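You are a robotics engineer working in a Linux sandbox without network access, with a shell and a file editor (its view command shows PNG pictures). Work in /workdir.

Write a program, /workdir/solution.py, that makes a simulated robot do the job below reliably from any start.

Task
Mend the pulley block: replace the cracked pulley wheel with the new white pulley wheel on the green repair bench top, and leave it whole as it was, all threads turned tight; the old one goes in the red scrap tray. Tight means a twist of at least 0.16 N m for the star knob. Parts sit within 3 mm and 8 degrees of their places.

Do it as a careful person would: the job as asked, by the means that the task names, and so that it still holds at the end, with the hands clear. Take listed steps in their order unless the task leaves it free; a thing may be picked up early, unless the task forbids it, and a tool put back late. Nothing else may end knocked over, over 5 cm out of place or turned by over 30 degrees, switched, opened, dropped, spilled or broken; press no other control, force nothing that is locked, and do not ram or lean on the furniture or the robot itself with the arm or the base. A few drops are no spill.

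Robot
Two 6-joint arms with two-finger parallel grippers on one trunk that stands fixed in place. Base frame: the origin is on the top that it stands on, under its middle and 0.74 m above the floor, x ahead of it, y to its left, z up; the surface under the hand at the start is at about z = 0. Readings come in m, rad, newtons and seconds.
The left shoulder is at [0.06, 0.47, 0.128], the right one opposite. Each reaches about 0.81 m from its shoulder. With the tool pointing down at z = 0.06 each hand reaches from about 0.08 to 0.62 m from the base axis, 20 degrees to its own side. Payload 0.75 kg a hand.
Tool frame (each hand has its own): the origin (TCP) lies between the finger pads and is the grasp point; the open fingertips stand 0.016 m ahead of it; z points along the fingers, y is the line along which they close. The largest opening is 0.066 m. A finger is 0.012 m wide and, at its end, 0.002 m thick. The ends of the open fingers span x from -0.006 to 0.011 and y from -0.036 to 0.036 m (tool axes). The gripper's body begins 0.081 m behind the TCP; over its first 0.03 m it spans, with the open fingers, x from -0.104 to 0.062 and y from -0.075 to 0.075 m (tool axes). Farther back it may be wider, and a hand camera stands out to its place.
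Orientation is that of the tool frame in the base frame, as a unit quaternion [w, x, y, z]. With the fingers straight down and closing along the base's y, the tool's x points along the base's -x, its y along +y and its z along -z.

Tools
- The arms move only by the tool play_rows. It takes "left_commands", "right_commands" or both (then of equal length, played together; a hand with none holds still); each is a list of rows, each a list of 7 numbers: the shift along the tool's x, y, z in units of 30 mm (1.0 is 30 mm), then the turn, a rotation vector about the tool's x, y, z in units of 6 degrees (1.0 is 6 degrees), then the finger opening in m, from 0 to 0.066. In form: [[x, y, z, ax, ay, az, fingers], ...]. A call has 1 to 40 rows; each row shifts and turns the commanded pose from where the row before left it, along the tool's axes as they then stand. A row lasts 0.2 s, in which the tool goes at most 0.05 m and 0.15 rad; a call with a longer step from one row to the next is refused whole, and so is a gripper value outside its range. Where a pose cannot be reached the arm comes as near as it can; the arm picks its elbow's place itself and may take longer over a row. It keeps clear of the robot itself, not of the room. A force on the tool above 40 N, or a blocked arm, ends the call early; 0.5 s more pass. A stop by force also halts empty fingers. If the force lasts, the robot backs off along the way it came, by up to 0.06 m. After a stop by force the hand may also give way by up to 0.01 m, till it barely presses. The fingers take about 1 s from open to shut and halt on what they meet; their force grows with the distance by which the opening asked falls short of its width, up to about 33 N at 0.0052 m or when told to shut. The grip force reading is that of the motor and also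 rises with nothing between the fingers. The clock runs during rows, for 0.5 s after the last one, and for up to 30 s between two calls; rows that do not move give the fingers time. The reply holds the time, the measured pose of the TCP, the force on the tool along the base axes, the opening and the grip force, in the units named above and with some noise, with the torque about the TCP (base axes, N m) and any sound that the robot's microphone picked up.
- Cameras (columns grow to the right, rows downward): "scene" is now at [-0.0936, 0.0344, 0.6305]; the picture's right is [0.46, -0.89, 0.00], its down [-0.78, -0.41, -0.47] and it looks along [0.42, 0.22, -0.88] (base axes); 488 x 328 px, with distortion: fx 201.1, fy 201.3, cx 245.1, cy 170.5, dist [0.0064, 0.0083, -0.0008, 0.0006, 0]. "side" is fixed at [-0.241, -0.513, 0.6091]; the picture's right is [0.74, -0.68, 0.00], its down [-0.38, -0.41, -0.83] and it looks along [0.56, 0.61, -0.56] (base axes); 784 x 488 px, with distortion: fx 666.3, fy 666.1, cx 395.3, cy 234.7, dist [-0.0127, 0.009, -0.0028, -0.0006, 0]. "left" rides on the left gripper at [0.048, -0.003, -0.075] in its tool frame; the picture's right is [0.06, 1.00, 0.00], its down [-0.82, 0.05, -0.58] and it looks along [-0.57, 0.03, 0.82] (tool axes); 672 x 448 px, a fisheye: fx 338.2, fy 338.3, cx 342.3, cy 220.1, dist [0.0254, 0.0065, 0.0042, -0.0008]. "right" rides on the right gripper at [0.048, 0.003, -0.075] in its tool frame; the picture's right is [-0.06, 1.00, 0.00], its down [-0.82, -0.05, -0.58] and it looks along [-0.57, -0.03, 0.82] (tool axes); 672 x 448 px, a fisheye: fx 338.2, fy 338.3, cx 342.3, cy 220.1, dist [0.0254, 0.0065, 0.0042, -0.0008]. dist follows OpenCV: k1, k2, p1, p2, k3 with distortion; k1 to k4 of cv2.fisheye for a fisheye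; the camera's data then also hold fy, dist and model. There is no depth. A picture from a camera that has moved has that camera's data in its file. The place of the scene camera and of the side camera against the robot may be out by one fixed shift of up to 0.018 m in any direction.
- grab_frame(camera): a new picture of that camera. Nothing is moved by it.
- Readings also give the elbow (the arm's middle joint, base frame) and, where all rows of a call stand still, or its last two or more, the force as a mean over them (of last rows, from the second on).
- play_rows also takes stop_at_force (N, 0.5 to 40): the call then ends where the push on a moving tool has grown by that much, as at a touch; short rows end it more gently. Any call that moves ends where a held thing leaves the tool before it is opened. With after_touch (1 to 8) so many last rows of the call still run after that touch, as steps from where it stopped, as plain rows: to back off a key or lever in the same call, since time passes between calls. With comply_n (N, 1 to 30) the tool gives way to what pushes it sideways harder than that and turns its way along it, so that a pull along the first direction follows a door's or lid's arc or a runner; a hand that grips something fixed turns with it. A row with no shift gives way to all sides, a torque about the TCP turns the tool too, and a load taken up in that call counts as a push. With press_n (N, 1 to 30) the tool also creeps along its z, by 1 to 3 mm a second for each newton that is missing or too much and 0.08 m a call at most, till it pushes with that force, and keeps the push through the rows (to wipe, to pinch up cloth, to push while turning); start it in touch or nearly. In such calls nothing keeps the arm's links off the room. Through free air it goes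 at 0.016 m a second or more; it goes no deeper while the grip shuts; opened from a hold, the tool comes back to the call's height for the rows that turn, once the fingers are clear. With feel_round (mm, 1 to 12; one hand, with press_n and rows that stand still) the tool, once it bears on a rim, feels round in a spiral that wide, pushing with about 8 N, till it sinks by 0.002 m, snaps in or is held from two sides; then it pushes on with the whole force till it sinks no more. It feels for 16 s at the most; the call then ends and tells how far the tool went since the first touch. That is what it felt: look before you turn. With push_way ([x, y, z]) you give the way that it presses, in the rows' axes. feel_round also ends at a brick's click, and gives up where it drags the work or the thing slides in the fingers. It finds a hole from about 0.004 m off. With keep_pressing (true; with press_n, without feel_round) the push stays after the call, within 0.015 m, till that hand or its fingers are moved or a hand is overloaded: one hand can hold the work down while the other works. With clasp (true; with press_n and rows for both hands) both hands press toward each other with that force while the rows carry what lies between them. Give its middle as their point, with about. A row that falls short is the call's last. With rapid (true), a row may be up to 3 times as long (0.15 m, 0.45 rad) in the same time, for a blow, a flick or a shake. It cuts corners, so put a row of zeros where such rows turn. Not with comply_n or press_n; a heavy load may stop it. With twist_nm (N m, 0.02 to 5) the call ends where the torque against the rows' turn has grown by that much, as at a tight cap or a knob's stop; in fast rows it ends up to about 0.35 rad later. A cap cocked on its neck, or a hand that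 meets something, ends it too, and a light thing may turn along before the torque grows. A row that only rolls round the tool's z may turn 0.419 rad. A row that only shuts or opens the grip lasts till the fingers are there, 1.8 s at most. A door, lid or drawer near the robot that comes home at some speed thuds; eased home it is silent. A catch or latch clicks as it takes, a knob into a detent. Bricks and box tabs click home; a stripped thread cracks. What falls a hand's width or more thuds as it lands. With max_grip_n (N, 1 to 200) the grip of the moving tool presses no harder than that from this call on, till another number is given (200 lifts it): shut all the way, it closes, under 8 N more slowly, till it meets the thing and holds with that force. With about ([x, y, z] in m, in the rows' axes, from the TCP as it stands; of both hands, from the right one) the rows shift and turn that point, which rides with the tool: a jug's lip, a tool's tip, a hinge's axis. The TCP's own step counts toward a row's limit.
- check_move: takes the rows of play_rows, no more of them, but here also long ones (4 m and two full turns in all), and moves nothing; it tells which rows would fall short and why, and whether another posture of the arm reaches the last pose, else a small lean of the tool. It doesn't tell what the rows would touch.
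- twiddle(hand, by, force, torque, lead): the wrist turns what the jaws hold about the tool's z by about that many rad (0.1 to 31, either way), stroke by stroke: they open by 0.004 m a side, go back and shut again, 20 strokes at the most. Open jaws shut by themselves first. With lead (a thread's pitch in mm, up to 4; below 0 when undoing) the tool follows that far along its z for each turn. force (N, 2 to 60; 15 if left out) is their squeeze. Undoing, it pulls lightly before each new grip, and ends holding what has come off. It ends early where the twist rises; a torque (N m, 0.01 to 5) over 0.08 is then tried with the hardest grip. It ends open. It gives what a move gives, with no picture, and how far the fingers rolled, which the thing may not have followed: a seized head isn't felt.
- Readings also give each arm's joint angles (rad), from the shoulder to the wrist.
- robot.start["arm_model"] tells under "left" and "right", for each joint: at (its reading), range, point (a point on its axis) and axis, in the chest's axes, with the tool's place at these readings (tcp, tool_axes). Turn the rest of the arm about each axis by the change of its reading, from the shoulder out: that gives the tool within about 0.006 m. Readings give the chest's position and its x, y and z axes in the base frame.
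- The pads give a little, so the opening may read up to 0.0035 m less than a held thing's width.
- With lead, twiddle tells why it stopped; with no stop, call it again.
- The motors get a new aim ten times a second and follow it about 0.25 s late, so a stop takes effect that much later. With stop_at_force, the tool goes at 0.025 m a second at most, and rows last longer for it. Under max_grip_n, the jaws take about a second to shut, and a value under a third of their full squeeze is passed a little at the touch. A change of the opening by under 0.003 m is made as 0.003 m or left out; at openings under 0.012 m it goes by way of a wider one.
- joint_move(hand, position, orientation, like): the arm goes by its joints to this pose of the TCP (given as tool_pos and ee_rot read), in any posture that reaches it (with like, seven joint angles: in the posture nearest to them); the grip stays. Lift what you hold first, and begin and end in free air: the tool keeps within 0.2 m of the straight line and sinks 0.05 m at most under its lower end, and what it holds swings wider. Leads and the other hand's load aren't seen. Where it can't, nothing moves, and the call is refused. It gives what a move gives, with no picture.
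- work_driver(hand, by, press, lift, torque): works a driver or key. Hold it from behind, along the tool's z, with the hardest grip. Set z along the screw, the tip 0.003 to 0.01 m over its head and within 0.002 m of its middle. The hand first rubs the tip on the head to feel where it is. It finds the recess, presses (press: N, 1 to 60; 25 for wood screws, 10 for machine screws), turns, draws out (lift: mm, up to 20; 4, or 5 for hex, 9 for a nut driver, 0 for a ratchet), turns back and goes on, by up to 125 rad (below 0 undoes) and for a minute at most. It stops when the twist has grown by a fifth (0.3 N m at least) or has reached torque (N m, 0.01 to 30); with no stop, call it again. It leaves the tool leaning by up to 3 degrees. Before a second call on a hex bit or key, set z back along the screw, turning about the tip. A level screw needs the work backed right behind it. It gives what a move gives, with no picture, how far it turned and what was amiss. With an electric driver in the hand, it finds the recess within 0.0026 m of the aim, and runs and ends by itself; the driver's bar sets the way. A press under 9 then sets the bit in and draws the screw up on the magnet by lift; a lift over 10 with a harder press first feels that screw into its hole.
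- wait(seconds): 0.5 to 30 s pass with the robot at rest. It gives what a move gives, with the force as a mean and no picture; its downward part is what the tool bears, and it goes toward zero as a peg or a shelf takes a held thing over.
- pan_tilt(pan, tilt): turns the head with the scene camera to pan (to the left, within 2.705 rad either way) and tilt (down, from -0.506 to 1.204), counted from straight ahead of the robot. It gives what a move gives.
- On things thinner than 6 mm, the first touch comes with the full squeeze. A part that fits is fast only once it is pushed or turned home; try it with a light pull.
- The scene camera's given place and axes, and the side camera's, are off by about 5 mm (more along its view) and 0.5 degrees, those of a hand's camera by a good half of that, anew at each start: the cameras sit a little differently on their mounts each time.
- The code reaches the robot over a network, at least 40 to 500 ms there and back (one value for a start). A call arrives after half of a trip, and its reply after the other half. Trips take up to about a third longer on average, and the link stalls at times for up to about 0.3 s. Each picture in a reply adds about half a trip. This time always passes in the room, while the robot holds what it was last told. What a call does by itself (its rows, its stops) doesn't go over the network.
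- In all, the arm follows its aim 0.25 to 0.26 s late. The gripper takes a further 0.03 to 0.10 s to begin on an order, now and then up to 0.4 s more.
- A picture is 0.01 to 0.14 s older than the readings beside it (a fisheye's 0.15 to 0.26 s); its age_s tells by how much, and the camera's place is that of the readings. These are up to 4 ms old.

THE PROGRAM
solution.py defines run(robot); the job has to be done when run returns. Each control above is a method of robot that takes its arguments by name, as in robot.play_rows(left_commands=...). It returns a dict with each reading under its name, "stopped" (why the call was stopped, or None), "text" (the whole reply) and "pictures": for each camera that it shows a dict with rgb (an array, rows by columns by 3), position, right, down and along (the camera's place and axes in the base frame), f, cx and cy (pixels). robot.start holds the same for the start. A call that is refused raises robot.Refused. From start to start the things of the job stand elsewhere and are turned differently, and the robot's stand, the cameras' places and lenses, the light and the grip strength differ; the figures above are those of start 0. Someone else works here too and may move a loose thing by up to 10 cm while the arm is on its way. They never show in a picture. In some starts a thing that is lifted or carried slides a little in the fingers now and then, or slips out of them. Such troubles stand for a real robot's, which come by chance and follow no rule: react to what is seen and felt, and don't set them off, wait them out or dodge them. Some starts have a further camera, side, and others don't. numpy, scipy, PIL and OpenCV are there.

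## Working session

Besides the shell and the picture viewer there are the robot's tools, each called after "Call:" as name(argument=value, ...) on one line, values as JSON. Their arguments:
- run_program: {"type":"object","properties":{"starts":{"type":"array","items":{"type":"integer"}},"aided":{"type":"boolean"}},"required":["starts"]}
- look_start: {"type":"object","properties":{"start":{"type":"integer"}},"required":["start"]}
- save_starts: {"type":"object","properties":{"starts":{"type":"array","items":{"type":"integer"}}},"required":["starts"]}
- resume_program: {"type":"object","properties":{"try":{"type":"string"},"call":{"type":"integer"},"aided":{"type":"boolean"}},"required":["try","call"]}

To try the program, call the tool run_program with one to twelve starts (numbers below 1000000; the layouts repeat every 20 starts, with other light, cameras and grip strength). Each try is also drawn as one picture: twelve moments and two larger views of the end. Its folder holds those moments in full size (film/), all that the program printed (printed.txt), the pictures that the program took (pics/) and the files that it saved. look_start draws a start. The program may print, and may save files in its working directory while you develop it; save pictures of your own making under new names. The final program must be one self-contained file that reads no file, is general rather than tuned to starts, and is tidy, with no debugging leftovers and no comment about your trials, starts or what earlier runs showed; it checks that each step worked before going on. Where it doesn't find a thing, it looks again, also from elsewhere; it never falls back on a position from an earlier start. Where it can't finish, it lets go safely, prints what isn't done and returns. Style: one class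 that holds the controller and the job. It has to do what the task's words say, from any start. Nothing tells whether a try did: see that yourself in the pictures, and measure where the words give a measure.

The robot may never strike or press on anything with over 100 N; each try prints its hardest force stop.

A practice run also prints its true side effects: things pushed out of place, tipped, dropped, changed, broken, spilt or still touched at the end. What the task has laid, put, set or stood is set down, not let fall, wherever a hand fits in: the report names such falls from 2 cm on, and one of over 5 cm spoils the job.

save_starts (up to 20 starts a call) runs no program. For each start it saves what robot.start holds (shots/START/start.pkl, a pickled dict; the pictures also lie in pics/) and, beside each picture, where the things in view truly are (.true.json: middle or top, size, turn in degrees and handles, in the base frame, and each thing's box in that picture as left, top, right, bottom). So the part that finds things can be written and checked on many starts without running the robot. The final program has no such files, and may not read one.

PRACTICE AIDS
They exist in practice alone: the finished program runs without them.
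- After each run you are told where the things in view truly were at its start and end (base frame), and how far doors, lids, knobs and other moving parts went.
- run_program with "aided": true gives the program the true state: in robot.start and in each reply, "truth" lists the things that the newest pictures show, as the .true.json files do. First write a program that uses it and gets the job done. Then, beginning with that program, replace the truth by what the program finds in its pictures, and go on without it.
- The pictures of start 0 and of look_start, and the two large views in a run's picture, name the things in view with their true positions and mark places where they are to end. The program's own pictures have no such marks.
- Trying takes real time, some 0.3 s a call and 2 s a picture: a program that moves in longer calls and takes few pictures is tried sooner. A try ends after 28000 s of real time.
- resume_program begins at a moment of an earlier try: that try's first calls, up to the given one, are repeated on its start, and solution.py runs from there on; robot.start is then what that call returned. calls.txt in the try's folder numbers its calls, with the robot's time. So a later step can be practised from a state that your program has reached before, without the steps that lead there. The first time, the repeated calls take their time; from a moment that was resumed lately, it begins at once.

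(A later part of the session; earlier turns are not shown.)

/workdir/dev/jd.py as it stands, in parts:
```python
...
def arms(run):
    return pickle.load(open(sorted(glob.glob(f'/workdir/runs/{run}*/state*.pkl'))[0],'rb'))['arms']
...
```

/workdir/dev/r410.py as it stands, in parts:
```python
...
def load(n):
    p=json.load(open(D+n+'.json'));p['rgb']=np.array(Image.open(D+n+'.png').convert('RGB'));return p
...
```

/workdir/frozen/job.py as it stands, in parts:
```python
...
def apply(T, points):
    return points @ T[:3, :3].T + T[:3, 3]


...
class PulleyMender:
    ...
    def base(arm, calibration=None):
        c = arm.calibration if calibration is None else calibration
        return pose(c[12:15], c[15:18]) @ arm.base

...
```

```bash
cd /workdir && sed -n 1420,1923p job.py
```

```text
        self.travel(arm, raised(G, 0.05))
        self.lower_round(arm, part, G)
        if self.grip(arm, 0) < 0.006:
            raise RuntimeError(f'the fingers did not close on the {part.label}')
        part.in_hand = inv(self.tool(arm)) @ part.T
        arm.held, arm.hold = part, 0.01
        self.move(arm, raised(G, 0.045), step=0.008)

    def drag_out(self, arm, part):
        """Draws a part that the fingers cannot get round into the open, with the shut fingertips on its top."""
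        points, level, angles = self.obstacles(), stood_up(part.T, part.kind), np.arange(24) * np.pi / 12
        points = points[points[:, 2] > TRAY_FLOOR + 0.0005]
        way = max(0.04 * np.c_[np.cos(angles), np.sin(angles), 0 * angles], key=lambda way: sum(
            min(part_clearance(pose(share * way) @ level, part.kind, points), 0.03) for share in (0.1, 0.3, 0.6, 1)))
        top = apply(part.T, middle(part.kind)) + (0, 0, middle(part.kind)[2])
        hands = [downward(top, yaw) @ pose((-PAD_X, 0, -TIP)) for yaw in angles]
        hands = [G for G in hands if self.can_reach(arm, raised(G, 0.04), pose(way) @ raised(G, 0.04))]
        if not hands:
            raise RuntimeError(f'the {part.label} is out of reach')
        G, arm.opening = max(hands, key=lambda G: hand_clearance(G, 0, points)), 0.0
        self.travel(arm, raised(G, 0.04))
        self.move(arm, raised(G, 0.002), step=0.012, stop_at_force=22)
        self.move(arm, raised(G, -0.004), pose(way) @ raised(G, -0.004), step=0.005, learn=False)
        part.T = pose(way) @ part.T
        self.move(arm, pose(way) @ raised(G, 0.04), step=0.012)

    def tip_out(self, arm):
        """Puts a stray part down on open bench, as nearly upright as the hand can lean."""
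        part, points = arm.held, self.obstacles()
        spans = norm((self.spots - apply(self.base(arm), arm.pivots[0]))[:, :2], axis=1)
        spots = self.spots[(spans > 0.28) & (spans < 0.47)]
        room = KDTree(points[:, :2]).query(spots[:, :2])[0]
        for spot in spots[(0.1 * norm(spots, axis=1) - room.clip(0, 0.13)).argsort()]:
            hands = [tipped(part, spot, yaw) for yaw in np.arange(12) * np.pi / 6]
            hands = [G for G in hands if self.can_reach(arm, G, raised(G, 0.05))]
            if hands:
                break
        else:
            raise RuntimeError('there is no room on the bench')
        G = max(hands, key=lambda G: min(self.clearance(arm, G, points), hand_clearance(G, OPEN, points), 0.03)
                - 0.003 * abs(self.posture(arm, G)[5]))
        self.call_on(arm)
        self.travel(arm, raised(G, 0.05))
        self.move(arm, raised(G, 0.008), step=0.012)
        self.move(arm, G, step=0.004, learn=False)
        part.T, arm.held = pose(spot), None
        self.grip(arm, min(arm.width + 0.02, OPEN))
        self.move(arm, raised(G, 0.05), step=0.012)

    def fell_home(self, part):
        """Whether a part that slipped over its axle is now on that axle."""
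        view = self.visit(self.fitter(part), part)
        part.thread = 0.0
        return self.is_seated(view, part)

    # ---- handling ----

    def reaches_seat(self, arm, part):
        return self.stretch_over(arm, part.seat[1, 3]) < 0.582

    def reaches(self, arm, part):
        if part.seated:
            return self.reaches_seat(arm, part)
        return bool(self.grasps(arm, 'cracked' if part.kind == 'tray' else part.kind, part.T))

    def fitter(self, part):
        """The arm that takes a part off and puts it on."""
        return self.main if self.reaches_seat(self.main, part) else self.helper

    def resting(self, part):
        """A part's pose on its axle; a knob stands as high as its thread is undone."""
        undone = THREAD - np.clip(part.thread, 0, THREAD) if part.kind == 'knob' else 0
        return raised(self.parts['plate'].T @ part.seat, undone * LEAD)

    def lose(self, arm):
        part = arm.held
        part.T, part.lost, arm.held = self.where(part), True, None
        self.plate_seen_by = None
        return part

    def lower_round(self, arm, part, G):
        """Brings the open fingers down round a part from just above it."""
        self.settle(arm, raised(G, FACES[part.kind].z1 + TIP + 0.01 - GRIPS[part.kind].tool[2, 3]), 0.0015, 0.004)
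        self.move(arm, raised(G, 0.001), step=0.012, stop_at_force=22)
        self.settle(arm, G, 0.0012, 0.0011)
        if self.tool(arm)[2, 3] > G[2, 3] + 0.003:
            raise RuntimeError(f'the fingers did not get down round the {part.label}')

    def take(self, arm, part, G):
        self.lower_round(arm, part, G)
        self.close_on(arm, part)

    def close_on(self, arm, part):
        if abs(self.grip(arm, 0) - GRIPS[part.kind].width) > 0.003:
            raise RuntimeError(f'the fingers did not close on the {part.label}')
        x, _, z = apply(inv(self.tool(arm)), part.T[:3, 3])
        part.in_hand, part.seated = pose((x, 0, z)) @ np.diag([-1.0, 1, -1, 1]), False
        arm.held, arm.hold = part, GRIPS[part.kind].width

    def let_go(self, arm, floor):
        """Opens the fingers and draws them up clear of the part, which stands at this height."""
        part = arm.held
        T = self.where(part)
        part.T, arm.held = pose((*T[:2, 3], floor), (0, 0, heading(T))), None
        self.play(arm, [self.poised(arm, self.tool(arm))], still=0)
        self.grip(arm, GRIPS[part.kind].opening)
        self.rise(arm, max(floor + FACES[part.kind].z1, AXLE_TOP if part.seated else 0.032))

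    def rise(self, arm, top):
        """Lifts the fingertips, and what they hold, straight up to above this height."""
        foot = self.where(arm.held)[2, 3] + 0.006 - slack(arm.held) if arm.held else self.tool(arm)[2, 3] - TIP
        if foot < top + 0.011:
            self.move(arm, raised(self.tool(arm), top + 0.012 - foot), step=0.006 if arm.held else 0.012)

    def hand_for(self, arm, T):
        """The tool's pose that brings the held part to T."""
        return T @ inv(arm.held.in_hand)

    def set_down(self, arm, T):
        """Lowers the held part until it stands at T; the aim sinks on for as long as the hand follows it."""
        goal, aim, drop, before = self.hand_for(arm, T), 0.005, 0.0, np.inf
        for _ in range(8):
            height = aim - self.move(arm, raised(goal, aim), step=0.004 if drop else 0.008, learn=False)[2]
            if height < 0.0018 or before - height < 0.3 * drop:
                break
            drop = min(max(height, aim - height) + 0.001, 0.0075)
            aim, before = aim - drop, height
        if self.where(arm.held)[2, 3] > T[2, 3] + 0.003:
            self.see_held(arm)
        if self.where(arm.held)[2, 3] > T[2, 3] + 0.004:
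            raise RuntimeError(f'the {arm.held.label} did not come all the way down')

    def park(self, arm, *takers):
        """Puts the held part on the bench, within reach of these other arms too."""
        part = arm.held
        self.call_on(arm)
        for _ in range(5):
            T = self.free_spot(part, [arm, *takers])
            self.travel(arm, raised(T, 0.04) @ GRIPS[part.kind].tool)
            if self.is_bare(self.see_held(arm), part, T):
                break
        else:
            raise RuntimeError(f'no bare place was found for the {part.label}')
        self.set_down(arm, T)
        self.let_go(arm, 0)
        part.spot = None
        if not self.locate(arm, part):
            self.search(part)

    def fetch(self, arm, part):
        """Picks a part up from the bench."""
        for _ in range(5):
            options, before = self.grasps(arm, part.kind, part.T), part.T
            if not options:
                raise RuntimeError(f'the {part.label} is out of reach of the {arm.name} arm')
            self.call_on(arm)
            arm.opening = GRIPS[part.kind].opening
            self.travel(arm, raised(options[0], 0.04))
            if not self.locate(arm, part):
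                self.search(part)
                continue
            G = pose(part.T[:3, 3] - before[:3, 3]) @ options[0]
            G = self.lined_up(part, G) if part.kind in YAW_SEARCH else G
            if norm(part.T[:3, 3] - before[:3, 3]) < 0.012 and self.has_room(part, [G]):
                return self.take(arm, part, G)
            options = self.grasps(arm, part.kind, part.T)
            if options and not self.has_room(part, options):
                self.bring_out(arm, part)
                self.search(part)
        raise RuntimeError(f'the {part.label} does not stay in one place')

    @staticmethod
    def lined_up(part, G):
        """The grasp on a part whose heading is nearest to that of G."""
        grip = GRIPS[part.kind]
        steps = np.round((heading(G) - heading(part.T)) / grip.symmetry)
        return part.T @ pose(turn=(0, 0, steps * grip.symmetry)) @ grip.tool

    def above_seat(self, arm, part, top):
        """Takes the open hand over a part's seat, the fingertips above this height; gives the grasp there."""
        self.call_on(arm)
        arm.opening = GRIPS[part.kind].opening
        G = self.over_seat(arm, part) @ GRIPS[part.kind].tool
        self.travel(arm, raised(G, top + TIP + 0.012 - G[2, 3]))
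        return G

    def visit(self, arm, part):
        """Looks at the axle of a part from above."""
        self.above_seat(arm, part, AXLE_TOP + 0.025 * part.lost)
        return self.see_plate(arm)

    def take_off(self, arm, part):
        """Takes a part off its axle."""
        if part.kind == 'knob':
            self.unscrew(arm, part)
        else:
            self.visit(arm, part)
            part.T = self.resting(part)
            self.take(arm, part, self.over_seat(arm, part) @ GRIPS[part.kind].tool)
        self.plate_seen_by = None
        self.rise(arm, AXLE_TOP)

    def get(self, arm, part):
        """Gets a part into this hand, by way of the other hand and the bench if it is out of reach."""
        other = self.helper if arm is self.main else self.main
        if not (part.seated or self.reaches(arm, part) or self.reaches(other, part)):
            self.search(part)
        if not self.reaches(arm, part):
            (self.take_off if part.seated else self.fetch)(other, part)
            self.park(other, arm)
        (self.take_off if part.seated else self.fetch)(arm, part)

    def thread_on(self, arm, T, nudge):
        """Brings the held part over the axle's end, in line with its seat T, and lowers it by a few millimetres."""
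        over = pose((*nudge, AXLE_TOP - T[2, 3])) @ T
        self.rise(arm, AXLE_TOP - 0.004)
        self.settle(arm, self.hand_for(arm, raised(over, 0.004 + slack(arm.held))), 0.0025, 0.005)
        self.see_held(arm)
        self.settle(arm, self.hand_for(arm, raised(over, 0.004)), 0.0006, 0.002)
        for depth in (0.002, 0.005, 0.0065):
            error = self.move(arm, self.hand_for(arm, raised(over, -depth)), step=0.003, learn=False)[2]
            if depth + error > 0.004 or error < -0.003:
                break

    def fit(self, arm):
        """Puts the held part on its axle."""
        part, T = arm.held, self.over_seat(arm, arm.held)
        self.travel(arm, self.hand_for(arm, raised(T, AXLE_TOP + 0.007 + slack(part) - T[2, 3])))
        self.plate_seen_by = None
        for nudge in NUDGES:
            self.thread_on(arm, T, nudge)
            self.see_held(arm)
            if self.where(part)[2, 3] < AXLE_TOP - 0.0028:
                break
        else:
            raise RuntimeError(f'the {part.label} did not go on its axle')
        self.set_down(arm, pose((*nudge / 2, 0)) @ T)
        part.seated = True
        self.let_go(arm, T[2, 3])
        if not self.is_seated(self.see_plate(arm), part):
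            raise RuntimeError(f'the {part.label} is not seen in its place')

    # ---- knobs ----

    @staticmethod
    def rolled(arm):
        """How far the wrist is rolled, clockwise from above."""
        return arm.roll_sign * arm.q[5]

    def roll(self, arm, angle, start=None, **options):
        """Rolls the tool clockwise from above; before that, the fingers move and the command goes to this start."""
        count = int(np.ceil(abs(angle) / 0.41))
        rows = [arm.command] if abs(arm.width - arm.opening) > 0.01 and not arm.held else []
        rows += [] if start is None else [start]
        start = rows[-1] if rows else arm.command
        rows += [start @ pose(turn=(0, 0, angle * (k + 1) / count)) for k in range(count)]
        return self.play(arm, rows, **options)

    def reach_knob(self, arm, part):
        """Lowers the open fingers round a knob on its axle."""
        part.T = pose(self.resting(part)[:3, 3], (0, 0, heading(part.T)))
        G = self.above_seat(arm, part, part.T[2, 3] + FACES['knob'].z1)
        if not self.locate(arm, part):
            part.seated, part.lost = False, True
            raise RuntimeError('a knob is not seen on its axle')
        self.lower_round(arm, part, self.lined_up(part, G))

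    def wind_back(self, arm, part, way):
        """Lets go of a knob and rolls back by whole lobes, to where a stroke in this direction begins."""
        arm.opening = GRIPS['knob'].opening
        part.T = raised(part.T, self.resting(part)[2, 3] - part.T[2, 3])
        here, G = self.tool(arm), downward((part.T @ GRIPS['knob'].tool)[:3, 3], heading(self.tool(arm)))
        start = self.poised(arm, raised(G, np.clip(1.5 * (G[2, 3] - here[2, 3]), -0.004, 0.004)))
        self.roll(arm, -way * LOBE * np.floor((way * self.rolled(arm) + STROKE / 2 + 0.17) / LOBE), start, still=0)

    def stroke(self, arm, part, angle, **options):
        """Grips a knob and turns it; tells whether it turned all the way."""
        arm.opening, before = 0 if arm.held else 0.028, self.rolled(arm)
        free = self.roll(arm, angle, still=1, max_grip_n=20 if arm.held else 15, **options)
        if arm.width < GRIPS['knob'].width - 0.003:
            raise RuntimeError('the fingers missed a knob')
        part.thread += self.rolled(arm) - before
        return free

    def is_fast(self, arm):
        """Whether the held knob resists a light pull."""
        level = self.tool(arm)
        friction = 150 * np.ptp(self.leads(arm, level)[:, 1])
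        for pull in (0.005, 0.008, 0.011):
            risen = pull - self.move(arm, raised(level, pull), step=0.003, learn=False)[2]
            if -self.force(arm) > friction + 3:
                break
            if risen > 0.003:
                return False
        self.move(arm, level, learn=False, still=1)
        return True

    def unscrew(self, arm, part):
        """Undoes a knob and ends holding it; the fingers never open within a little of the thread's end."""
        self.reach_knob(arm, part)
        for _ in range(14):
            if part.thread > 0.7:
                self.wind_back(arm, part, -1)
                angle = STROKE / 2 + self.rolled(arm)
                near_end = -1.5 < part.thread - angle < 0.9 and part.thread > 2
                self.stroke(arm, part, 1.5 - part.thread if near_end else -angle)
                continue
            part.T = raised(part.T, self.resting(part)[2, 3] - part.T[2, 3])
            self.close_on(arm, part)
            if not self.is_fast(arm):
                return
            part.thread, part.seated, arm.held = 0.5, True, None
            self.wind_back(arm, part, -1)
            self.stroke(arm, part, -np.pi, twist_nm=0.25)
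        raise RuntimeError('a knob does not come off')

    def start_thread(self, arm):
        """Sets the held knob on its axle and turns it until its thread has caught."""
        part, T = arm.held, self.over_seat(arm, arm.held)
        self.travel(arm, self.hand_for(arm, raised(T, AXLE_TOP + 0.007 + slack(part) - T[2, 3])))
        self.plate_seen_by = None
        for nudge in NUDGES:
            self.rise(arm, AXLE_TOP - 0.004)
            self.roll(arm, -STROKE / 2 - self.rolled(arm), still=1)
            self.thread_on(arm, pose(T[:3, 3], (0, 0, heading(self.where(part)))), nudge)
            if norm(part.in_hand[:2, 3]) > 0.003 or norm(part.in_hand[:2, 2]) > 0.07 or slack(part) < 0.011:
                raise RuntimeError('a knob sits askew in the fingers')
            part.thread = 0.0
            if self.stroke(arm, part, STROKE / 2 - self.rolled(arm), twist_nm=0.15) and self.is_fast(arm):
                part.T = pose((*self.where(part)[:2, 3] / 2 + T[:2, 3] / 2, self.resting(part)[2, 3]))
                part.seated, arm.held = True, None
                return
            self.roll(arm, -STROKE / 2 - self.rolled(arm), still=1, twist_nm=0.25)
        raise RuntimeError('the thread of a knob does not catch')

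    def tighten(self, arm, part):
        """Runs a knob down, the fingers being round it, and turns it tight in small steps."""
        idle = []
        for _ in range(12):
            self.wind_back(arm, part, 1)
            angle = min(STROKE / 2 - self.rolled(arm), max(THREAD - 1.4 - part.thread, 0.05))
            if self.stroke(arm, part, angle, twist_nm=0.15) and angle > 3:
                idle.append(self.torque(arm))
                continue
            rest = min(np.median(idle), 0.15) if idle else 0.06
            while self.rolled(arm) < STROKE / 2 + 0.25 and part.thread < THREAD + 4 * np.pi:
                self.stroke(arm, part, np.interp(self.torque(arm) - rest, [0.03, 0.06, 0.16], [0.2, 0.07, 0.045]))
                if self.torque(arm) > max(TIGHT, rest + 0.23):
                    return self.leave_knob(arm, part)
        raise RuntimeError('a knob does not get tight')

    def torque(self, arm):
        """The twist against a clockwise turn of the tool."""
        return self.reply[arm.name + '_ft_torque'][2]

    def leave_knob(self, arm, part):
        """Lets go of a tight knob and sees that it sits on its washer."""
        part.thread = THREAD
        part.T = pose((*part.T[:2, 3], part.seat[2, 3]), (0, 0, heading(self.tool(arm))))
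        self.roll(arm, -0.03, still=1)
        self.grip(arm, GRIPS['knob'].opening)
        self.rise(arm, part.T[2, 3] + FACES['knob'].z1)
        if not self.locate(arm, part) or norm(part.T[:3, 3] - part.seat[:3, 3]) > 0.003:
            raise RuntimeError('a knob is not seen in its place')

    # ---- the job ----

    def ranked_arms(self):
        """The arms, first the one that has to stretch less to work at both axles."""
        return sorted(self.arms.values(), key=lambda arm: max(self.stretch_over(arm, y) for y in (-AXLE_Y, AXLE_Y)))

    def prepare(self):
        """Finds everything, gets to know both arms and shares out the bench."""
        self.survey()
        for arm in reversed(self.ranked_arms()):
            self.learn_arm(arm)
        self.main, self.helper = self.ranked_arms()
        self.end = max(self.brownness, key=self.brownness.get)
        if self.brownness[self.end] < 20 + 2 * self.brownness[-self.end]:
            raise RuntimeError('it is not clear which wheel is the cracked one')
        old = self.parts['wheel', self.end]
        old.kind, old.label, self.parts['new wheel'].seat = 'cracked', 'cracked wheel', old.seat
        self.share_bench()

    def share_bench(self):
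        """Keeps a place free for passing parts from hand to hand, and one for each part that is laid aside."""
        self.exchange = []
        with suppress(RuntimeError):
            self.exchange = [self.free_spot(self.parts['wheel', self.end], [self.main, self.helper])]
        for name in ('cover', ('knob', -1), ('knob', 1), ('washer', -1), ('washer', 1), ('spacer', self.end)):
            part = self.parts[name]
            part.spot = self.free_spot(part, [self.fitter(part)])

    def lay_aside(self, part):
        if part.spot is not None:
            self.get(self.fitter(part), part)
            self.park(self.fitter(part))

    def scrap(self, part):
        if self.scrapped:
            return
        tray = self.parts['tray']
        arm = max((self.main, self.helper), key=lambda arm: 2 * self.reaches(arm, tray) + self.reaches(arm, part))
        self.get(arm, part)
        for _ in range(4):
            before, options = tray.T, self.grasps(arm, 'cracked', pose(tray.T[:3, 3] * [1, 1, 0] + [0, 0, TRAY_FLOOR]))
            if not options:
                raise RuntimeError('the tray is out of reach')
            self.call_on(arm)
            self.travel(arm, self.drawn_in(arm, raised(options[0], 0.05) @ pose((0.04, 0, 0)), 0.585))
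            if not self.locate(arm, tray, 0.13):
                self.search(tray)
            elif norm(tray.T[:3, 3] - before[:3, 3]) < 0.035:
                break
        else:
            raise RuntimeError('the tray does not stay in one place')
        T = pose((*tray.T[:2, 3], TRAY_FLOOR), (0, 0, heading(options[0])))
        self.settle(arm, self.hand_for(arm, raised(T, 0.042)), 0.003, 0.004)
        self.see_held(arm)
        self.set_down(arm, T)
        self.let_go(arm, TRAY_FLOOR)
        if not self.locate(arm, part) or abs(apply(inv(tray.T), part.T[:3, 3])[:2]).max() > 0.035:
            part.lost = True
            raise RuntimeError('the cracked wheel is not seen in the tray')

    def put_back(self, part):
        arm = self.fitter(part)
        if part.seated and part.kind == 'knob' and part.thread > np.pi:
            self.reach_knob(arm, part)
            return self.tighten(arm, part)
        if part.seated and part.kind != 'knob':
            return
        if self.plate_seen_by is not arm and not part.seated:
            self.visit(arm, part)
        self.get(arm, part)
        if part.kind != 'knob':
            return self.fit(arm)
        self.start_thread(arm)
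        self.tighten(arm, part)

    def free_hands(self):
        """Draws both hands clear of what they were at, and puts down what they hold."""
        for arm in self.arms.values():
            if not arm.held:
                self.grip(arm, min(OPEN, max(arm.width + 0.015, 0.036)))
            over_block = (abs(self.tool(arm)[:2, 3]) < [0.07, 0.13]).all()
            self.rise(arm, 0.108 if over_block and not arm.held else AXLE_TOP if over_block else 0.035)
            if arm.held:
                (self.tip_out if arm.held.lost else self.park)(arm)

    def persist(self, step, *part):
        """Does a step; where it goes wrong, gets back to known ground and tries again."""
        for attempt in range(8):
            try:
                if attempt:
                    self.free_hands()
                for missing in [p for p in self.parts.values() if p.lost]:
                    self.search(missing)
                return step(*part)
            except (RuntimeError, self.robot.Refused) as trouble:
                print(f'Trying again, because {trouble}.')
        raise RuntimeError('that went wrong eight times')

    def steps(self):
        far, parts = -self.main.side, self.parts
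        outer = [parts[kind, end] for kind in ('knob', 'washer') for end in (far, -far)]
        inner = [parts['cover'], parts['spacer', self.end]]
        return ([('take off', self.lay_aside, part) for part in outer + inner]
                + [('scrap', self.scrap, parts['wheel', self.end])]
                + [('fit', self.put_back, part) for part in [parts['new wheel'], *inner[::-1], *outer[2:], *outer[:2]]])

    def mend(self):
        undone = ['the whole job']
        try:
            self.persist(self.prepare)
            steps = self.steps()
            undone = [f'{verb} the {part.label}' for verb, _, part in steps]
            for _, step, part in steps:
                self.persist(step, part)
                undone.pop(0)
            self.call_on(None)
        except (RuntimeError, self.robot.Refused) as trouble:
            print(f"Stopped, because {trouble}. Not done: {', '.join(undone) or 'moving the arms away'}.")
            self.let_be()

    def let_be(self):
        """Leaves nothing in the hands, and the hands clear; what finds no free place is put down where it is."""
        with suppress(RuntimeError, self.robot.Refused):
            self.free_hands()
        try:
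            for arm in (arm for arm in self.arms.values() if arm.held):
                T = stood_up(self.where(arm.held), arm.held.kind)
                floor = support(self.solids([arm.held]), T[:3, 3])
                with suppress(RuntimeError):
                    self.move(arm, raised(self.tool(arm), floor - T[2, 3]), step=0.008, stop_at_force=15)
                self.lose(arm)
            self.free_hands()
            self.call_on(None)
        except (RuntimeError, self.robot.Refused) as trouble:
            print(f'The hands are not clear, because {trouble}.')


def run(robot):
    PulleyMender(robot).mend()
```

```bash
cd /workdir && ls runs/051_start422 | head -30; grep -n "" runs/051_start422/texts.txt | sed -n 1,5p | cut -c1-300; awk '$1>=113 && $1<=146' runs/051_start422/texts.txt | cut -c1-420
```

```text
calls.txt
film
film.png
joints.pkl
log.txt
look006.pkl
look008.pkl
look010.pkl
look012.pkl
look014.pkl
look017.pkl
look019.pkl
look021.pkl
look023.pkl
look025.pkl
look027.pkl
look052.pkl
look058.pkl
look060.pkl
look083.pkl
look089.pkl
look091.pkl
look098.pkl
look100.pkl
look106.pkl
look108.pkl
look116.pkl
look120.pkl
look125.pkl
look130.pkl
1:1 play_rows {} t=3.6 stopped=None []
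2:2 play_rows {} t=7.8 stopped=None []
3:3 pan_tilt {'pan': 0, 'tilt': 1.0} t=9.1 stopped=None []
4:4 grab_frame {'camera': 'scene'} t=None stopped=None []
5:5 play_rows {} t=15.7 stopped=None []
113 play_rows {'max_grip_n': 20} t=288.0 stopped=None []
114 play_rows {} t=290.2 stopped=None []
115 play_rows {} t=293.9 stopped=None []
116 grab_frame {'camera': 'left'} t=None stopped=None []
117 play_rows {} t=296.9 stopped=stopped in row 7 (left hand): the force on the tool passed its limit at 40 N (the readings are from after the stop); the commanded pose is now the measured one ['stops so far: 1, the hardest at 40 N', 'stopped in row 7 (left hand): the force on the tool passed its limit at 40 N (the readings are from after the stop); the commanded pose is now the measured one']
118 play_rows {} t=298.9 stopped=None ['stops so far: 1, the hardest at 40 N']
119 play_rows {} t=300.5 stopped=None ['stops so far: 1, the hardest at 40 N']
120 grab_frame {'camera': 'left'} t=None stopped=None []
121 play_rows {} t=303.6 stopped=None ['stops so far: 1, the hardest at 40 N']
122 play_rows {} t=304.9 stopped=stopped in row 4 (left hand): the force on the tool passed its limit at 43 N (the readings are from after the stop); the commanded pose is now the measured one ['stops so far: 2, the hardest at 43 N', 'stopped in row 4 (left hand): the force on the tool passed its limit at 43 N (the readings are from after the stop); the commanded pose is now the measured one']
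123 play_rows {} t=307.3 stopped=None ['stops so far: 2, the hardest at 43 N']
124 play_rows {} t=309.6 stopped=None ['stops so far: 2, the hardest at 43 N']
125 grab_frame {'camera': 'left'} t=None stopped=None []
126 play_rows {} t=312.5 stopped=None ['stops so far: 2, the hardest at 43 N']
127 play_rows {} t=314.4 stopped=stopped in row 5 (left hand): the force on the tool passed its limit at 40 N (the readings are from after the stop); the commanded pose is now the measured one ['stops so far: 3, the hardest at 43 N', 'stopped in row 5 (left hand): the force on the tool passed its limit at 40 N (the readings are from after the stop); the commanded pose is now the measured one']
128 play_rows {} t=316.8 stopped=None ['stops so far: 3, the hardest at 43 N']
129 play_rows {} t=319.1 stopped=None ['stops so far: 3, the hardest at 43 N']
130 grab_frame {'camera': 'left'} t=None stopped=None []
131 play_rows {} t=322.1 stopped=None ['stops so far: 3, the hardest at 43 N']
132 play_rows {} t=323.6 stopped=stopped in row 5 (left hand): the force on the tool passed its limit at 43 N (the readings are from after the stop); the commanded pose is now the measured one ['stops so far: 4, the hardest at 43 N', 'stopped in row 5 (left hand): the force on the tool passed its limit at 43 N (the readings are from after the stop); the commanded pose is now the measured one']
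133 play_rows {} t=326.0 stopped=None ['stops so far: 4, the hardest at 43 N']
134 play_rows {} t=328.2 stopped=None ['stops so far: 4, the hardest at 43 N']
135 grab_frame {'camera': 'left'} t=None stopped=None []
136 play_rows {} t=331.1 stopped=None ['stops so far: 4, the hardest at 43 N']
137 play_rows {} t=332.6 stopped=None ['stops so far: 4, the hardest at 43 N']
138 play_rows {} t=334.1 stopped=stopped in row 5 (left hand): the force on the tool passed its limit at 45 N (the readings are from after the stop); the commanded pose is now the measured one ['stops so far: 5, the hardest at 45 N', 'stopped in row 5 (left hand): the force on the tool passed its limit at 45 N (the readings are from after the stop); the commanded pose is now the measured one']
139 play_rows {} t=336.5 stopped=None ['stops so far: 5, the hardest at 45 N']
140 play_rows {} t=338.7 stopped=None ['stops so far: 5, the hardest at 45 N']
141 grab_frame {'camera': 'left'} t=None stopped=None []
142 play_rows {} t=341.6 stopped=None ['stops so far: 5, the hardest at 45 N']
143 play_rows {} t=343.0 stopped=None ['stops so far: 5, the hardest at 45 N']
144 grab_frame {'camera': 'left'} t=None stopped=None []
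145 play_rows {} t=344.7 stopped=None ['stops so far: 5, the hardest at 45 N']
146 play_rows {'max_grip_n': 20} t=346.5 stopped=None ['stops so far: 5, the hardest at 45 N']
```

```bash
cd /workdir && cat dev/exp3.py | head -150; python -c "
import pickle, numpy as np
np.set_printoptions(precision=3,suppress=True,linewidth=200)
J=pickle.load(open('runs/051_start422/joints.pkl','rb'))
print(type(J), len(J)); print(J[0] if isinstance(J,list) else list(J)[:5])
"; ls runs/051_start422/pics | head -50
```

```text
from dbg import *
import time,job
NAMES=dict(knob='star knob',washer='thick washer',cover='cover plate',wheel='white pulley',cracked='cracked',tray='scrap tray',spacer='spacer')
_bp=job.best_pose;_fr=job.fit_rims
SH=[]
def fr(*a):
    r=_fr(*a);SH.append(round(float(r[1]),2));return r
job.fit_rims=fr
def sh():
    r=SH[:];SH.clear();return r
_lp=job.lying_pose;_lk=job.likely_places;J=[]
def lp(views,kind,place):
    t=time.process_time();T,o=_lp(views,kind,place);j=J[0]
    j.p('LYING',kind,'views',len(views),'overlap %.2f'%o,'middle',apply(T,middle(kind))*1e3,'tilt %.0f'%np.degrees(np.arccos(T[2,2])),'az %.0f'%np.degrees(np.arctan2(T[1,2],T[0,2])),'low %.1f'%(stood_up(T,kind)[2,3]*1e3),'cpu %.1f'%(time.process_time()-t),'TRUTH',j.truths(kind));return T,o
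def lk(views,kind,c,half,bare):
    r=_lk(views,kind,c,half,bare)
    if half>0.1: J[0].p('places',len(views),np.round(np.array(r)*1e3).tolist())
    return r
job.lying_pose=lp;job.likely_places=lk
class X(PulleyMender):
    def truths(j,kind):
        return [(np.round(apply(j.base(j.main),np.array(t['centre']))*1e3).astype(int).tolist(),t['tilt']) for t in j.robot.truth or [] if NAMES[kind] in t['name'] and 'centre' in t]
    def upright_pose(j,*a): sh();r=super().upright_pose(*a);j.p('stands',r is not None,sh());return r
    def has_room(j,p,g):
        r=super().has_room(p,g)
        if not r: j.p('NO ROOM',p.label,p.T[:3,3]*1e3)
        return r
    def in_tray(j,a,p):
        r=super().in_tray(a,p);j.p('IN TRAY',r,apply(inv(j.parts['tray'].T),p.T[:3,3])*1e3);return r
    def stray_grasp(j,a,p):
        r=super().stray_grasp(a,p);j.p('stray room %.1f'%(r[1]*1e3));return r
    def drag_out(j,a,p):
        m=j.move
        def mv(*k,**o): e=m(*k,**o);j.show(a,'drag move');return e
        j.move=mv
        try: super().drag_out(a,p)
        finally: del j.move
        j.p('dragged',p.T[:3,3]*1e3)
    def pick_stray(j,a,p,G):
        try: super().pick_stray(a,p,G)
        finally: j.show(a,'picked stray, lean %.0f'%np.degrees(np.arccos(-j.tool(a)[2,2])))
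    def tip_out(j,a):
        super().tip_out(a);j.show(a,'tipped out, lean %.0f'%np.degrees(np.arccos(-j.tool(a)[2,2])))
    def p(j,*a): print(' ',j.robot.n,*a,file=j.robot.log2,flush=True)
    def snap(j,a):
        J[:]=[j]
        raw=j.robot.grab_frame(camera=a.name)['pictures'][a.name];tag=':'.join(f for f in (sys._getframe(k).f_code.co_name for k in (2,3,4,5)))
        pickle.dump(dict(pic=raw,state={k:v for k,v in state(j).items() if k not in('spots','clutter')},tag=tag,arm=a.name,truth=j.robot.truth),open(f'look{j.robot.n:03d}.pkl','wb'))
        return balanced(raw)
    def persist(j,step,*part):
        super().persist(step,*part);j.done=getattr(j,'done',-1)+1
        pickle.dump(state(j),open(f'state{j.robot.n:03d}.pkl','wb'));j.p('CHECKPOINT',j.done,step.__name__,[p.label for p in part],'clock',j.reply['clock'],'wall',round(time.time()-j.t0))
    def play(j,a,commands,*k,**o):
        q0=a.q;lead=j.leads(a,j.tool(a));c0=j.inverse(a,a.command,a.q)
        try: return super().play(a,commands,*k,**o)
        finally:
            path=[];q=q0
            for C in commands:
                q=j.inverse(a,C,q if q is not None else a.q);path.append(q)
            tag=':'.join(sys._getframe(i).f_code.co_name for i in (1,2,3))
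            pickle.dump(dict(n=j.robot.n,arm=a.name,q0=q0,c0=c0,path=path,q=a.q,lead=lead,tag=tag,held=a.held and a.held.kind,F=j.reply[a.name+'_force'],M=j.reply[a.name+'_ft_torque'],tool=j.tool(a),still=k[0] if k else o.get('still',2),w=a.width,t=j.reply['clock']),j.robot.jl);j.robot.jl.flush()
    def show(j,a,tag=''): j.p(tag,'tcp',j.tool(a)[:3,3]*1e3,'w',a.width,'F',j.reply[a.name+'_force'],'q6',round(a.q[5],2))
    def see_block(j,a,pic):
        b=j.tool(a);ok=super().see_block(a,pic);j.p('block',a.name,ok,gap(j.tool(a),b)*1e3);return ok
    def see_plate(j,a):
        v=super().see_plate(a);j.p('plate',twist(j.parts['plate'].T)[[0,1,5]]*1e3,sh());return v
    def see_held(j,a):
        b=a.held.in_hand;v=super().see_held(a);j.p('held',a.held.label,a.held.in_hand[:3,3]*1e3,'change',twist(inv(b)@a.held.in_hand)*1e3,'foot',j.where(a.held)[:3,3]*1e3,sh());return v
    def locate(j,a,p,*k):
        b=p.T;ok=super().locate(a,p,*k);j.p('locate',p.label,ok,p.T[:3,3]*1e3,'change',gap(p.T,b)[[0,1,2,5]]*1e3,sh());return ok
    def is_bare(j,*a):
        r=super().is_bare(*a)
        if not r: j.p('NOT BARE')
        return r
    def search(j,p):
        J[:]=[j];j.p('SEARCH',p.label)
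        try: super().search(p)
        except RuntimeError as e: j.p('SEARCH FAILED',e,j.truths(p.kind));raise
        j.p('FOUND',p.label,'seated' if p.seated else '',p.T[:3,3]*1e3,j.truths(p.kind))
    def overview(j,*a):
        v=super().overview(*a);pickle.dump(dict(view=v,truth=j.robot.truth),open(f'scene{j.robot.n:03d}.pkl','wb')) if j.robot.n>20 else 0;return v
    def lose(j,a): j.p('LOST',a.held.label,j.where(a.held)[:3,3]*1e3,j.reply['stopped']);return super().lose(a)
    def free_hands(j): j.p('FREE HANDS');super().free_hands()
    def set_down(j,a,T):
        m=j.move;H=[];p=a.held
        def mv(a,g,**o): e=m(a,g,**o);H.append('%.1f>%.1f/%.0fN'%((g[2,3]-z0)*1e3,(j.tool(a)[2,3]-z0)*1e3,j.force(a)));return e
        z0=j.hand_for(a,T)[2,3];j.move=mv
        try: super().set_down(a,T)
        finally: del j.move;j.p('LOWER',a.name,p.label,'z%.0f'%(T[2,3]*1e3),*H)
        j.show(a,'set down %.1f'%((j.where(a.held)[2,3]-T[2,3])*1e3))
    def thread_on(j,a,T,n):
        super().thread_on(a,T,n);j.show(a,'threaded %.1f %s'%((AXLE_TOP-j.where(a.held)[2,3])*1e3,n*1e3))
    def fit(j,a): super().fit(a);j.p('seat share',sh())
    def close_on(j,a,p):
        try: super().close_on(a,p)
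        finally: j.show(a,'gripped %s %s'%(p.label,None if p.in_hand is None else p.in_hand[:3,3]*1e3))
    def is_fast(j,a):
        z=j.tool(a)[2,3];m=j.move
        def mv(*k,**o): e=m(*k,**o);j.p('pull error',round(e[2]*1e3,1),'F',j.force(a));return e
        j.move=mv
        try: r=super().is_fast(a)
        finally: del j.move
        j.p('fast',r);return r
    def stroke(j,a,p,angle,**o):
        r=super().stroke(a,p,angle,**o);j.p('stroke %.2f'%angle,r,'turns %.2f'%(p.thread/6.283),'off',(j.tool(a)[:3,3]-(p.T@GRIPS['knob'].tool)[:3,3])*1e3,'w',a.width,'Fz',j.force(a),'Tz',j.torque(a));return r
def setup(robot,cls=X):
    robot=Spy(robot);j=cls(robot);j.t0=time.time();return j
def resume(robot,path,cls=X):
    n=int(path[-7:-4]);robot=Spy(robot,n);j=cls.__new__(cls);vars(j).update(pickle.load(open('/workdir/runs/'+path,'rb')));j.robot=robot;j.t0=time.time();return j
def go_on(j,last=99):
    for _,step,part in j.steps()[j.done:last]: j.persist(step,part)
    j.call_on(None)
<class 'dict'> 15
['n', 'arm', 'q0', 'c0', 'path']
000_left.json
000_left.png
000_right.json
000_right.png
000_scene.json
000_scene.png
000_side.json
000_side.png
005_scene.json
005_scene.png
008_right.json
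008_right.png
011_right.json
011_right.png
013_right.json
013_right.png
016_right.json
016_right.png
019_right.json
019_right.png
023_left.json
023_left.png
026_left.json
026_left.png
028_left.json
028_left.png
031_left.json
031_left.png
034_left.json
034_left.png
036_left.json
036_left.png
072_left.json
072_left.png
079_left.json
079_left.png
081_left.json
081_left.png
111_left.json
111_left.png
117_left.json
117_left.png
119_left.json
119_left.png
127_left.json
127_left.png
130_left.json
130_left.png
136_left.json
136_left.png
```

```bash
cd /workdir && python -c "
import pickle, numpy as np
np.set_printoptions(precision=3,suppress=True,linewidth=200)
f=open('runs/051_start422/joints.pkl','rb')
while 1:
    try: d=pickle.load(f)
    except EOFError: break
    if 114<=d['n']<=146: print(d['n'],d['tag'][:30],'q',d['q'],'goal',d['path'][-1] if d['path'] else None,'tcp',d['tool'][:3,3]*1e3,'F',d['F'],'M',d['M'])
"
python -c "
import pickle,cv2,numpy as np
ims=[]
for n in (116,120,135,144):
    d=pickle.load(open(f'/workdir/runs/051_start422/look{n}.pkl','rb')) if 0 else None
" ; cat > /tmp/v.py <<E
import sys;sys.path[:0]=['/workdir/frozen','/workdir/dev']
import pickle,cv2,numpy as np
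ims=[pickle.load(open(f'/workdir/runs/051_start422/look{n}.pkl','rb'))['pic']['rgb'][...,::-1] for n in (116,120,135,144)]
cv2.imwrite('/workdir/view/a.png',np.vstack([np.hstack(ims[:2]),np.hstack(ims[2:])]))
E
python /tmp/v.py
```

```text
114 play:move:rise q [ 1.102  0.265  1.613 -0.023  1.285 -0.478] goal [ 1.105  0.229  1.599 -0.026  1.285 -0.47 ] tcp [ -0.542  37.627 111.934] F [0.4, 0.6, -3.5] M [-0.14, -0.07, 0.0]
115 play:move:travel q [ 1.482 -0.232  2.433 -0.03   0.958 -0.094] goal [ 1.498 -0.23   2.426 -0.037  0.956 -0.061] tcp [-172.033  181.139   58.915] F [0.5, -0.7, 2.6] M [0.17, 0.01, 0.03]
117 play:move:mv q [ 1.491 -0.169  2.468 -0.021  0.827 -0.091] goal [ 1.503 -0.132  2.479 -0.034  0.806 -0.056] tcp [-174.554  173.556   36.203] F [0.2, 1.4, 3.0] M [-0.18, 0.08, 0.0]
118 play:move:rise q [ 1.484 -0.248  2.427 -0.023  0.949 -0.096] goal [ 1.502 -0.259  2.397 -0.025  0.955 -0.068] tcp [-173.175  176.04    64.005] F [0.3, 0.5, -4.1] M [-0.22, -0.07, 0.0]
119 play:move:travel q [ 1.495 -0.225  2.431 -0.033  0.958 -0.077] goal [ 1.502 -0.23   2.427 -0.037  0.957 -0.056] tcp [-174.576  180.634   57.769] F [-0.3, 0.0, 2.8] M [0.19, 0.01, -0.01]
121 play:move:mv q [ 1.524  0.103  2.248 -0.068  1.159 -0.038] goal [ 1.525  0.103  2.229 -0.064  1.155 -0.018] tcp [-174.687  177.918   22.396] F [-0.2, 7.2, 8.6] M [-0.24, 0.1, -0.06]
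122 play:move:mv q [ 1.518  0.101  2.251 -0.061  1.152 -0.07 ] goal [ 1.521  0.12   2.251 -0.056  1.123 -0.027] tcp [-174.5    177.524   22.055] F [-0.5, 1.6, 0.3] M [-0.19, 0.06, 0.03]
123 play:move:rise q [ 1.513  0.006  2.207 -0.061  1.295 -0.082] goal [ 1.529 -0.011  2.178 -0.06   1.305 -0.056] tcp [-173.289  179.04    61.31 ] F [0.1, -0.6, -4.1] M [-0.17, -0.06, -0.05]
124 play:move:travel q [ 1.485 -0.235  2.431 -0.017  0.969 -0.089] goal [ 1.502 -0.23   2.427 -0.029  0.957 -0.056] tcp [-174.946  182.357   59.968] F [0.3, 0.7, 2.0] M [0.02, 0.01, 0.0]
126 play:move:mv q [ 1.516  0.097  2.25  -0.066  1.154 -0.04 ] goal [ 1.525  0.103  2.229 -0.064  1.155 -0.018] tcp [-173.255  177.314   23.399] F [0.9, 6.7, 8.6] M [-0.24, 0.16, 0.0]
127 play:move:mv q [ 1.513  0.095  2.252 -0.065  1.148 -0.068] goal [ 1.521  0.123  2.251 -0.056  1.12  -0.026] tcp [-172.803  176.821   23.132] F [0.6, 2.4, 0.3] M [-0.15, 0.03, -0.02]
128 play:move:rise q [ 1.512  0.005  2.204 -0.061  1.29  -0.077] goal [ 1.524 -0.015  2.18  -0.063  1.298 -0.055] tcp [-172.898  177.215   61.529] F [0.6, 0.0, -4.1] M [-0.16, -0.01, 0.0]
129 play:move:travel q [ 1.483 -0.239  2.437 -0.021  0.96  -0.089] goal [ 1.502 -0.23   2.427 -0.029  0.957 -0.056] tcp [-173.981  182.494   59.415] F [0.1, 0.4, 1.6] M [-0.01, -0.04, -0.05]
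131 play:move:mv q [ 1.513  0.101  2.245 -0.063  1.161 -0.044] goal [ 1.525  0.103  2.229 -0.064  1.155 -0.018] tcp [-172.993  177.175   23.435] F [0.0, 6.1, 7.7] M [-0.22, 0.16, -0.01]
132 play:move:mv q [ 1.511  0.099  2.248 -0.063  1.155 -0.066] goal [ 1.521  0.123  2.251 -0.056  1.12  -0.021] tcp [-172.696  176.77    23.211] F [0.1, 3.5, 0.4] M [-0.19, -0.02, -0.03]
133 play:move:rise q [ 1.515  0.014  2.195 -0.063  1.298 -0.068] goal [ 1.522 -0.01   2.176 -0.061  1.303 -0.052] tcp [-173.226  176.124   61.525] F [0.5, 0.3, -5.1] M [-0.2, -0.05, -0.05]
134 play:move:travel q [ 1.48  -0.244  2.44  -0.016  0.96  -0.093] goal [ 1.502 -0.23   2.427 -0.029  0.957 -0.056] tcp [-174.14   183.441   59.801] F [1.2, -0.4, 3.1] M [0.16, -0.01, 0.02]
136 play:move:mv q [ 1.52   0.098  2.236 -0.063  1.175 -0.031] goal [ 1.527  0.1    2.216 -0.063  1.171 -0.016] tcp [-174.35   175.398   26.63 ] F [-0.3, 7.0, 5.9] M [-0.14, 0.06, 0.02]
137 play:move:mv q [ 1.517  0.103  2.239 -0.06   1.157 -0.054] goal [ 1.523  0.119  2.239 -0.056  1.136 -0.025] tcp [-174.273  174.098   23.614] F [1.3, 2.3, 30.0] M [0.0, 0.43, -0.06]
138 play:move:mv q [ 1.517  0.103  2.239 -0.06   1.157 -0.054] goal [ 1.523  0.131  2.243 -0.057  1.121 -0.015] tcp [-174.29   174.147   23.606] F [0.5, 2.3, -0.1] M [-0.18, 0.0, -0.02]
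139 play:move:rise q [ 1.515  0.003  2.192 -0.059  1.306 -0.065] goal [ 1.528 -0.009  2.165 -0.064  1.312 -0.04 ] tcp [-173.892  175.502   65.085] F [-0.3, 0.2, -4.1] M [-0.16, -0.04, -0.03]
140 play:move:travel q [ 1.48  -0.232  2.436 -0.019  0.956 -0.091] goal [ 1.498 -0.23   2.427 -0.029  0.957 -0.056] tcp [-173.371  182.059   57.959] F [-0.3, -0.4, 2.6] M [0.16, 0.0, -0.04]
142 play:move:mv q [ 1.513  0.106  2.232 -0.063  1.166 -0.042] goal [ 1.527  0.1    2.216 -0.063  1.171 -0.016] tcp [-172.657  173.629   24.458] F [-0.1, 5.5, -0.8] M [-0.16, 0.0, 0.02]
143 play:move:mv q [ 1.515  0.106  2.234 -0.063  1.161 -0.056] goal [ 1.527  0.114  2.237 -0.055  1.144 -0.026] tcp [-173.147  173.34    23.837] F [1.8, 0.6, 18.8] M [0.09, 0.24, -0.08]
145 play:let_go:park q [ 1.518  0.107  2.235 -0.068  1.159 -0.059] goal [ 1.526  0.1    2.219 -0.067  1.162 -0.033] tcp [-173.129  173.234   23.633] F [1.5, 1.2, 7.8] M [-0.06, 0.19, 0.0]
146 play:grip:let_go q [ 1.522  0.106  2.234 -0.072  1.162 -0.054] goal [ 1.529  0.1    2.219 -0.072  1.161 -0.036] tcp [-173.188  173.517   23.94 ] F [-0.8, -1.0, -0.4] M [0.12, 0.02, 0.04]
```

View /workdir/view/a.png

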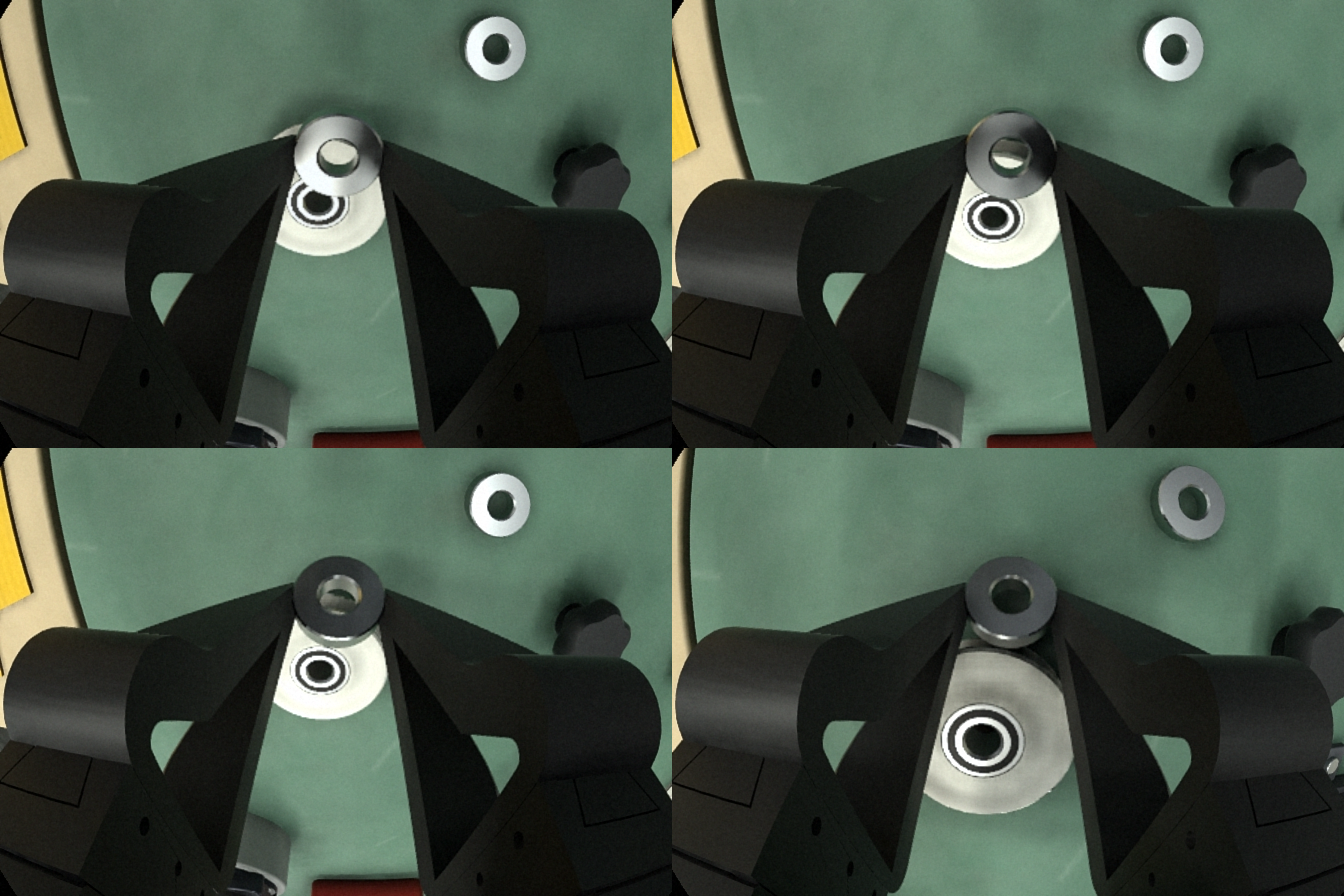

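```bash
cd /workdir && cat > /tmp/v.py <<E
import sys;sys.path[:0]=['/workdir/frozen','/workdir/dev']
import pickle,cv2,numpy as np,glob
from job import *
np.set_printoptions(precision=3,suppress=True,linewidth=200)
for n in (27,58,89,100,106,116,144):
    d=pickle.load(open(f'/workdir/runs/051_start422/look{n:03d}.pkl','rb'))
    j=PulleyMender.__new__(PulleyMender);vars(j).update(d['state'])
    a=j.arms[d['arm']]
    print(n,d['tag'],'model',j.parts['new wheel'].T[:3,3],[apply(j.base(a),np.array(t['centre'])) for t in d['truth'] or [] if 'white pulley' in t['name'] and 'centre' in t])
E
python /tmp/v.py; grep -il "NOT BARE" runs/*/log.txt; ls runs | tail -50 | tr '\n' ' '; du -sh runs
```

```text
27 snap:look:locate:locate model [-0.099  0.095 -0.   ] [array([-0.001,  0.046,  0.039]), array([-0.098,  0.099,  0.011])]
58 snap:look:locate:locate model [-0.099  0.095 -0.   ] [array([-0.001,  0.046,  0.039]), array([-0.098,  0.099,  0.011])]
89 snap:look:locate:locate model [-0.099  0.095 -0.   ] [array([-0.001,  0.046,  0.039]), array([-0.098,  0.099,  0.011])]
100 snap:look:see_held:see_held model [-0.099  0.095 -0.   ] [array([-0.001,  0.046,  0.039]), array([-0.18 ,  0.154,  0.011])]
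106 snap:look:locate:locate model [-0.099  0.095 -0.   ] [array([-0.001,  0.046,  0.039]), array([-0.18 ,  0.154,  0.011])]
116 snap:look:see_held:see_held model [-0.099  0.095 -0.   ] [array([-0.001,  0.046,  0.039]), array([-0.18 ,  0.154,  0.011])]
144 snap:look:see_held:see_held model [-0.099  0.095 -0.   ] [array([-0.001,  0.046,  0.039]), array([-0.181,  0.142,  0.011])]
runs/014_start28/log.txt
runs/051_start422/log.txt
045_start153 045_start154 045_start155 045_start156 045_start157 045_start158 045_start159 046_start280 046_start281 046_start282 046_start283 046_start284 046_start285 046_start286 046_start287 046_start288 046_start289 047_start284 047_start300 047_start304 047_start324 047_start333 048_start400 048_start401 048_start402 048_start403 048_start404 048_start405 048_start406 048_start407 048_start408 048_start409 049_start410 049_start411 049_start412 049_start413 049_start414 049_start415 049_start416 049_start417 049_start418 049_start419 051_start410 051_start415 051_start421 051_start422 051_start426 051_start427 051_start428 051_start433 21G	runs
```

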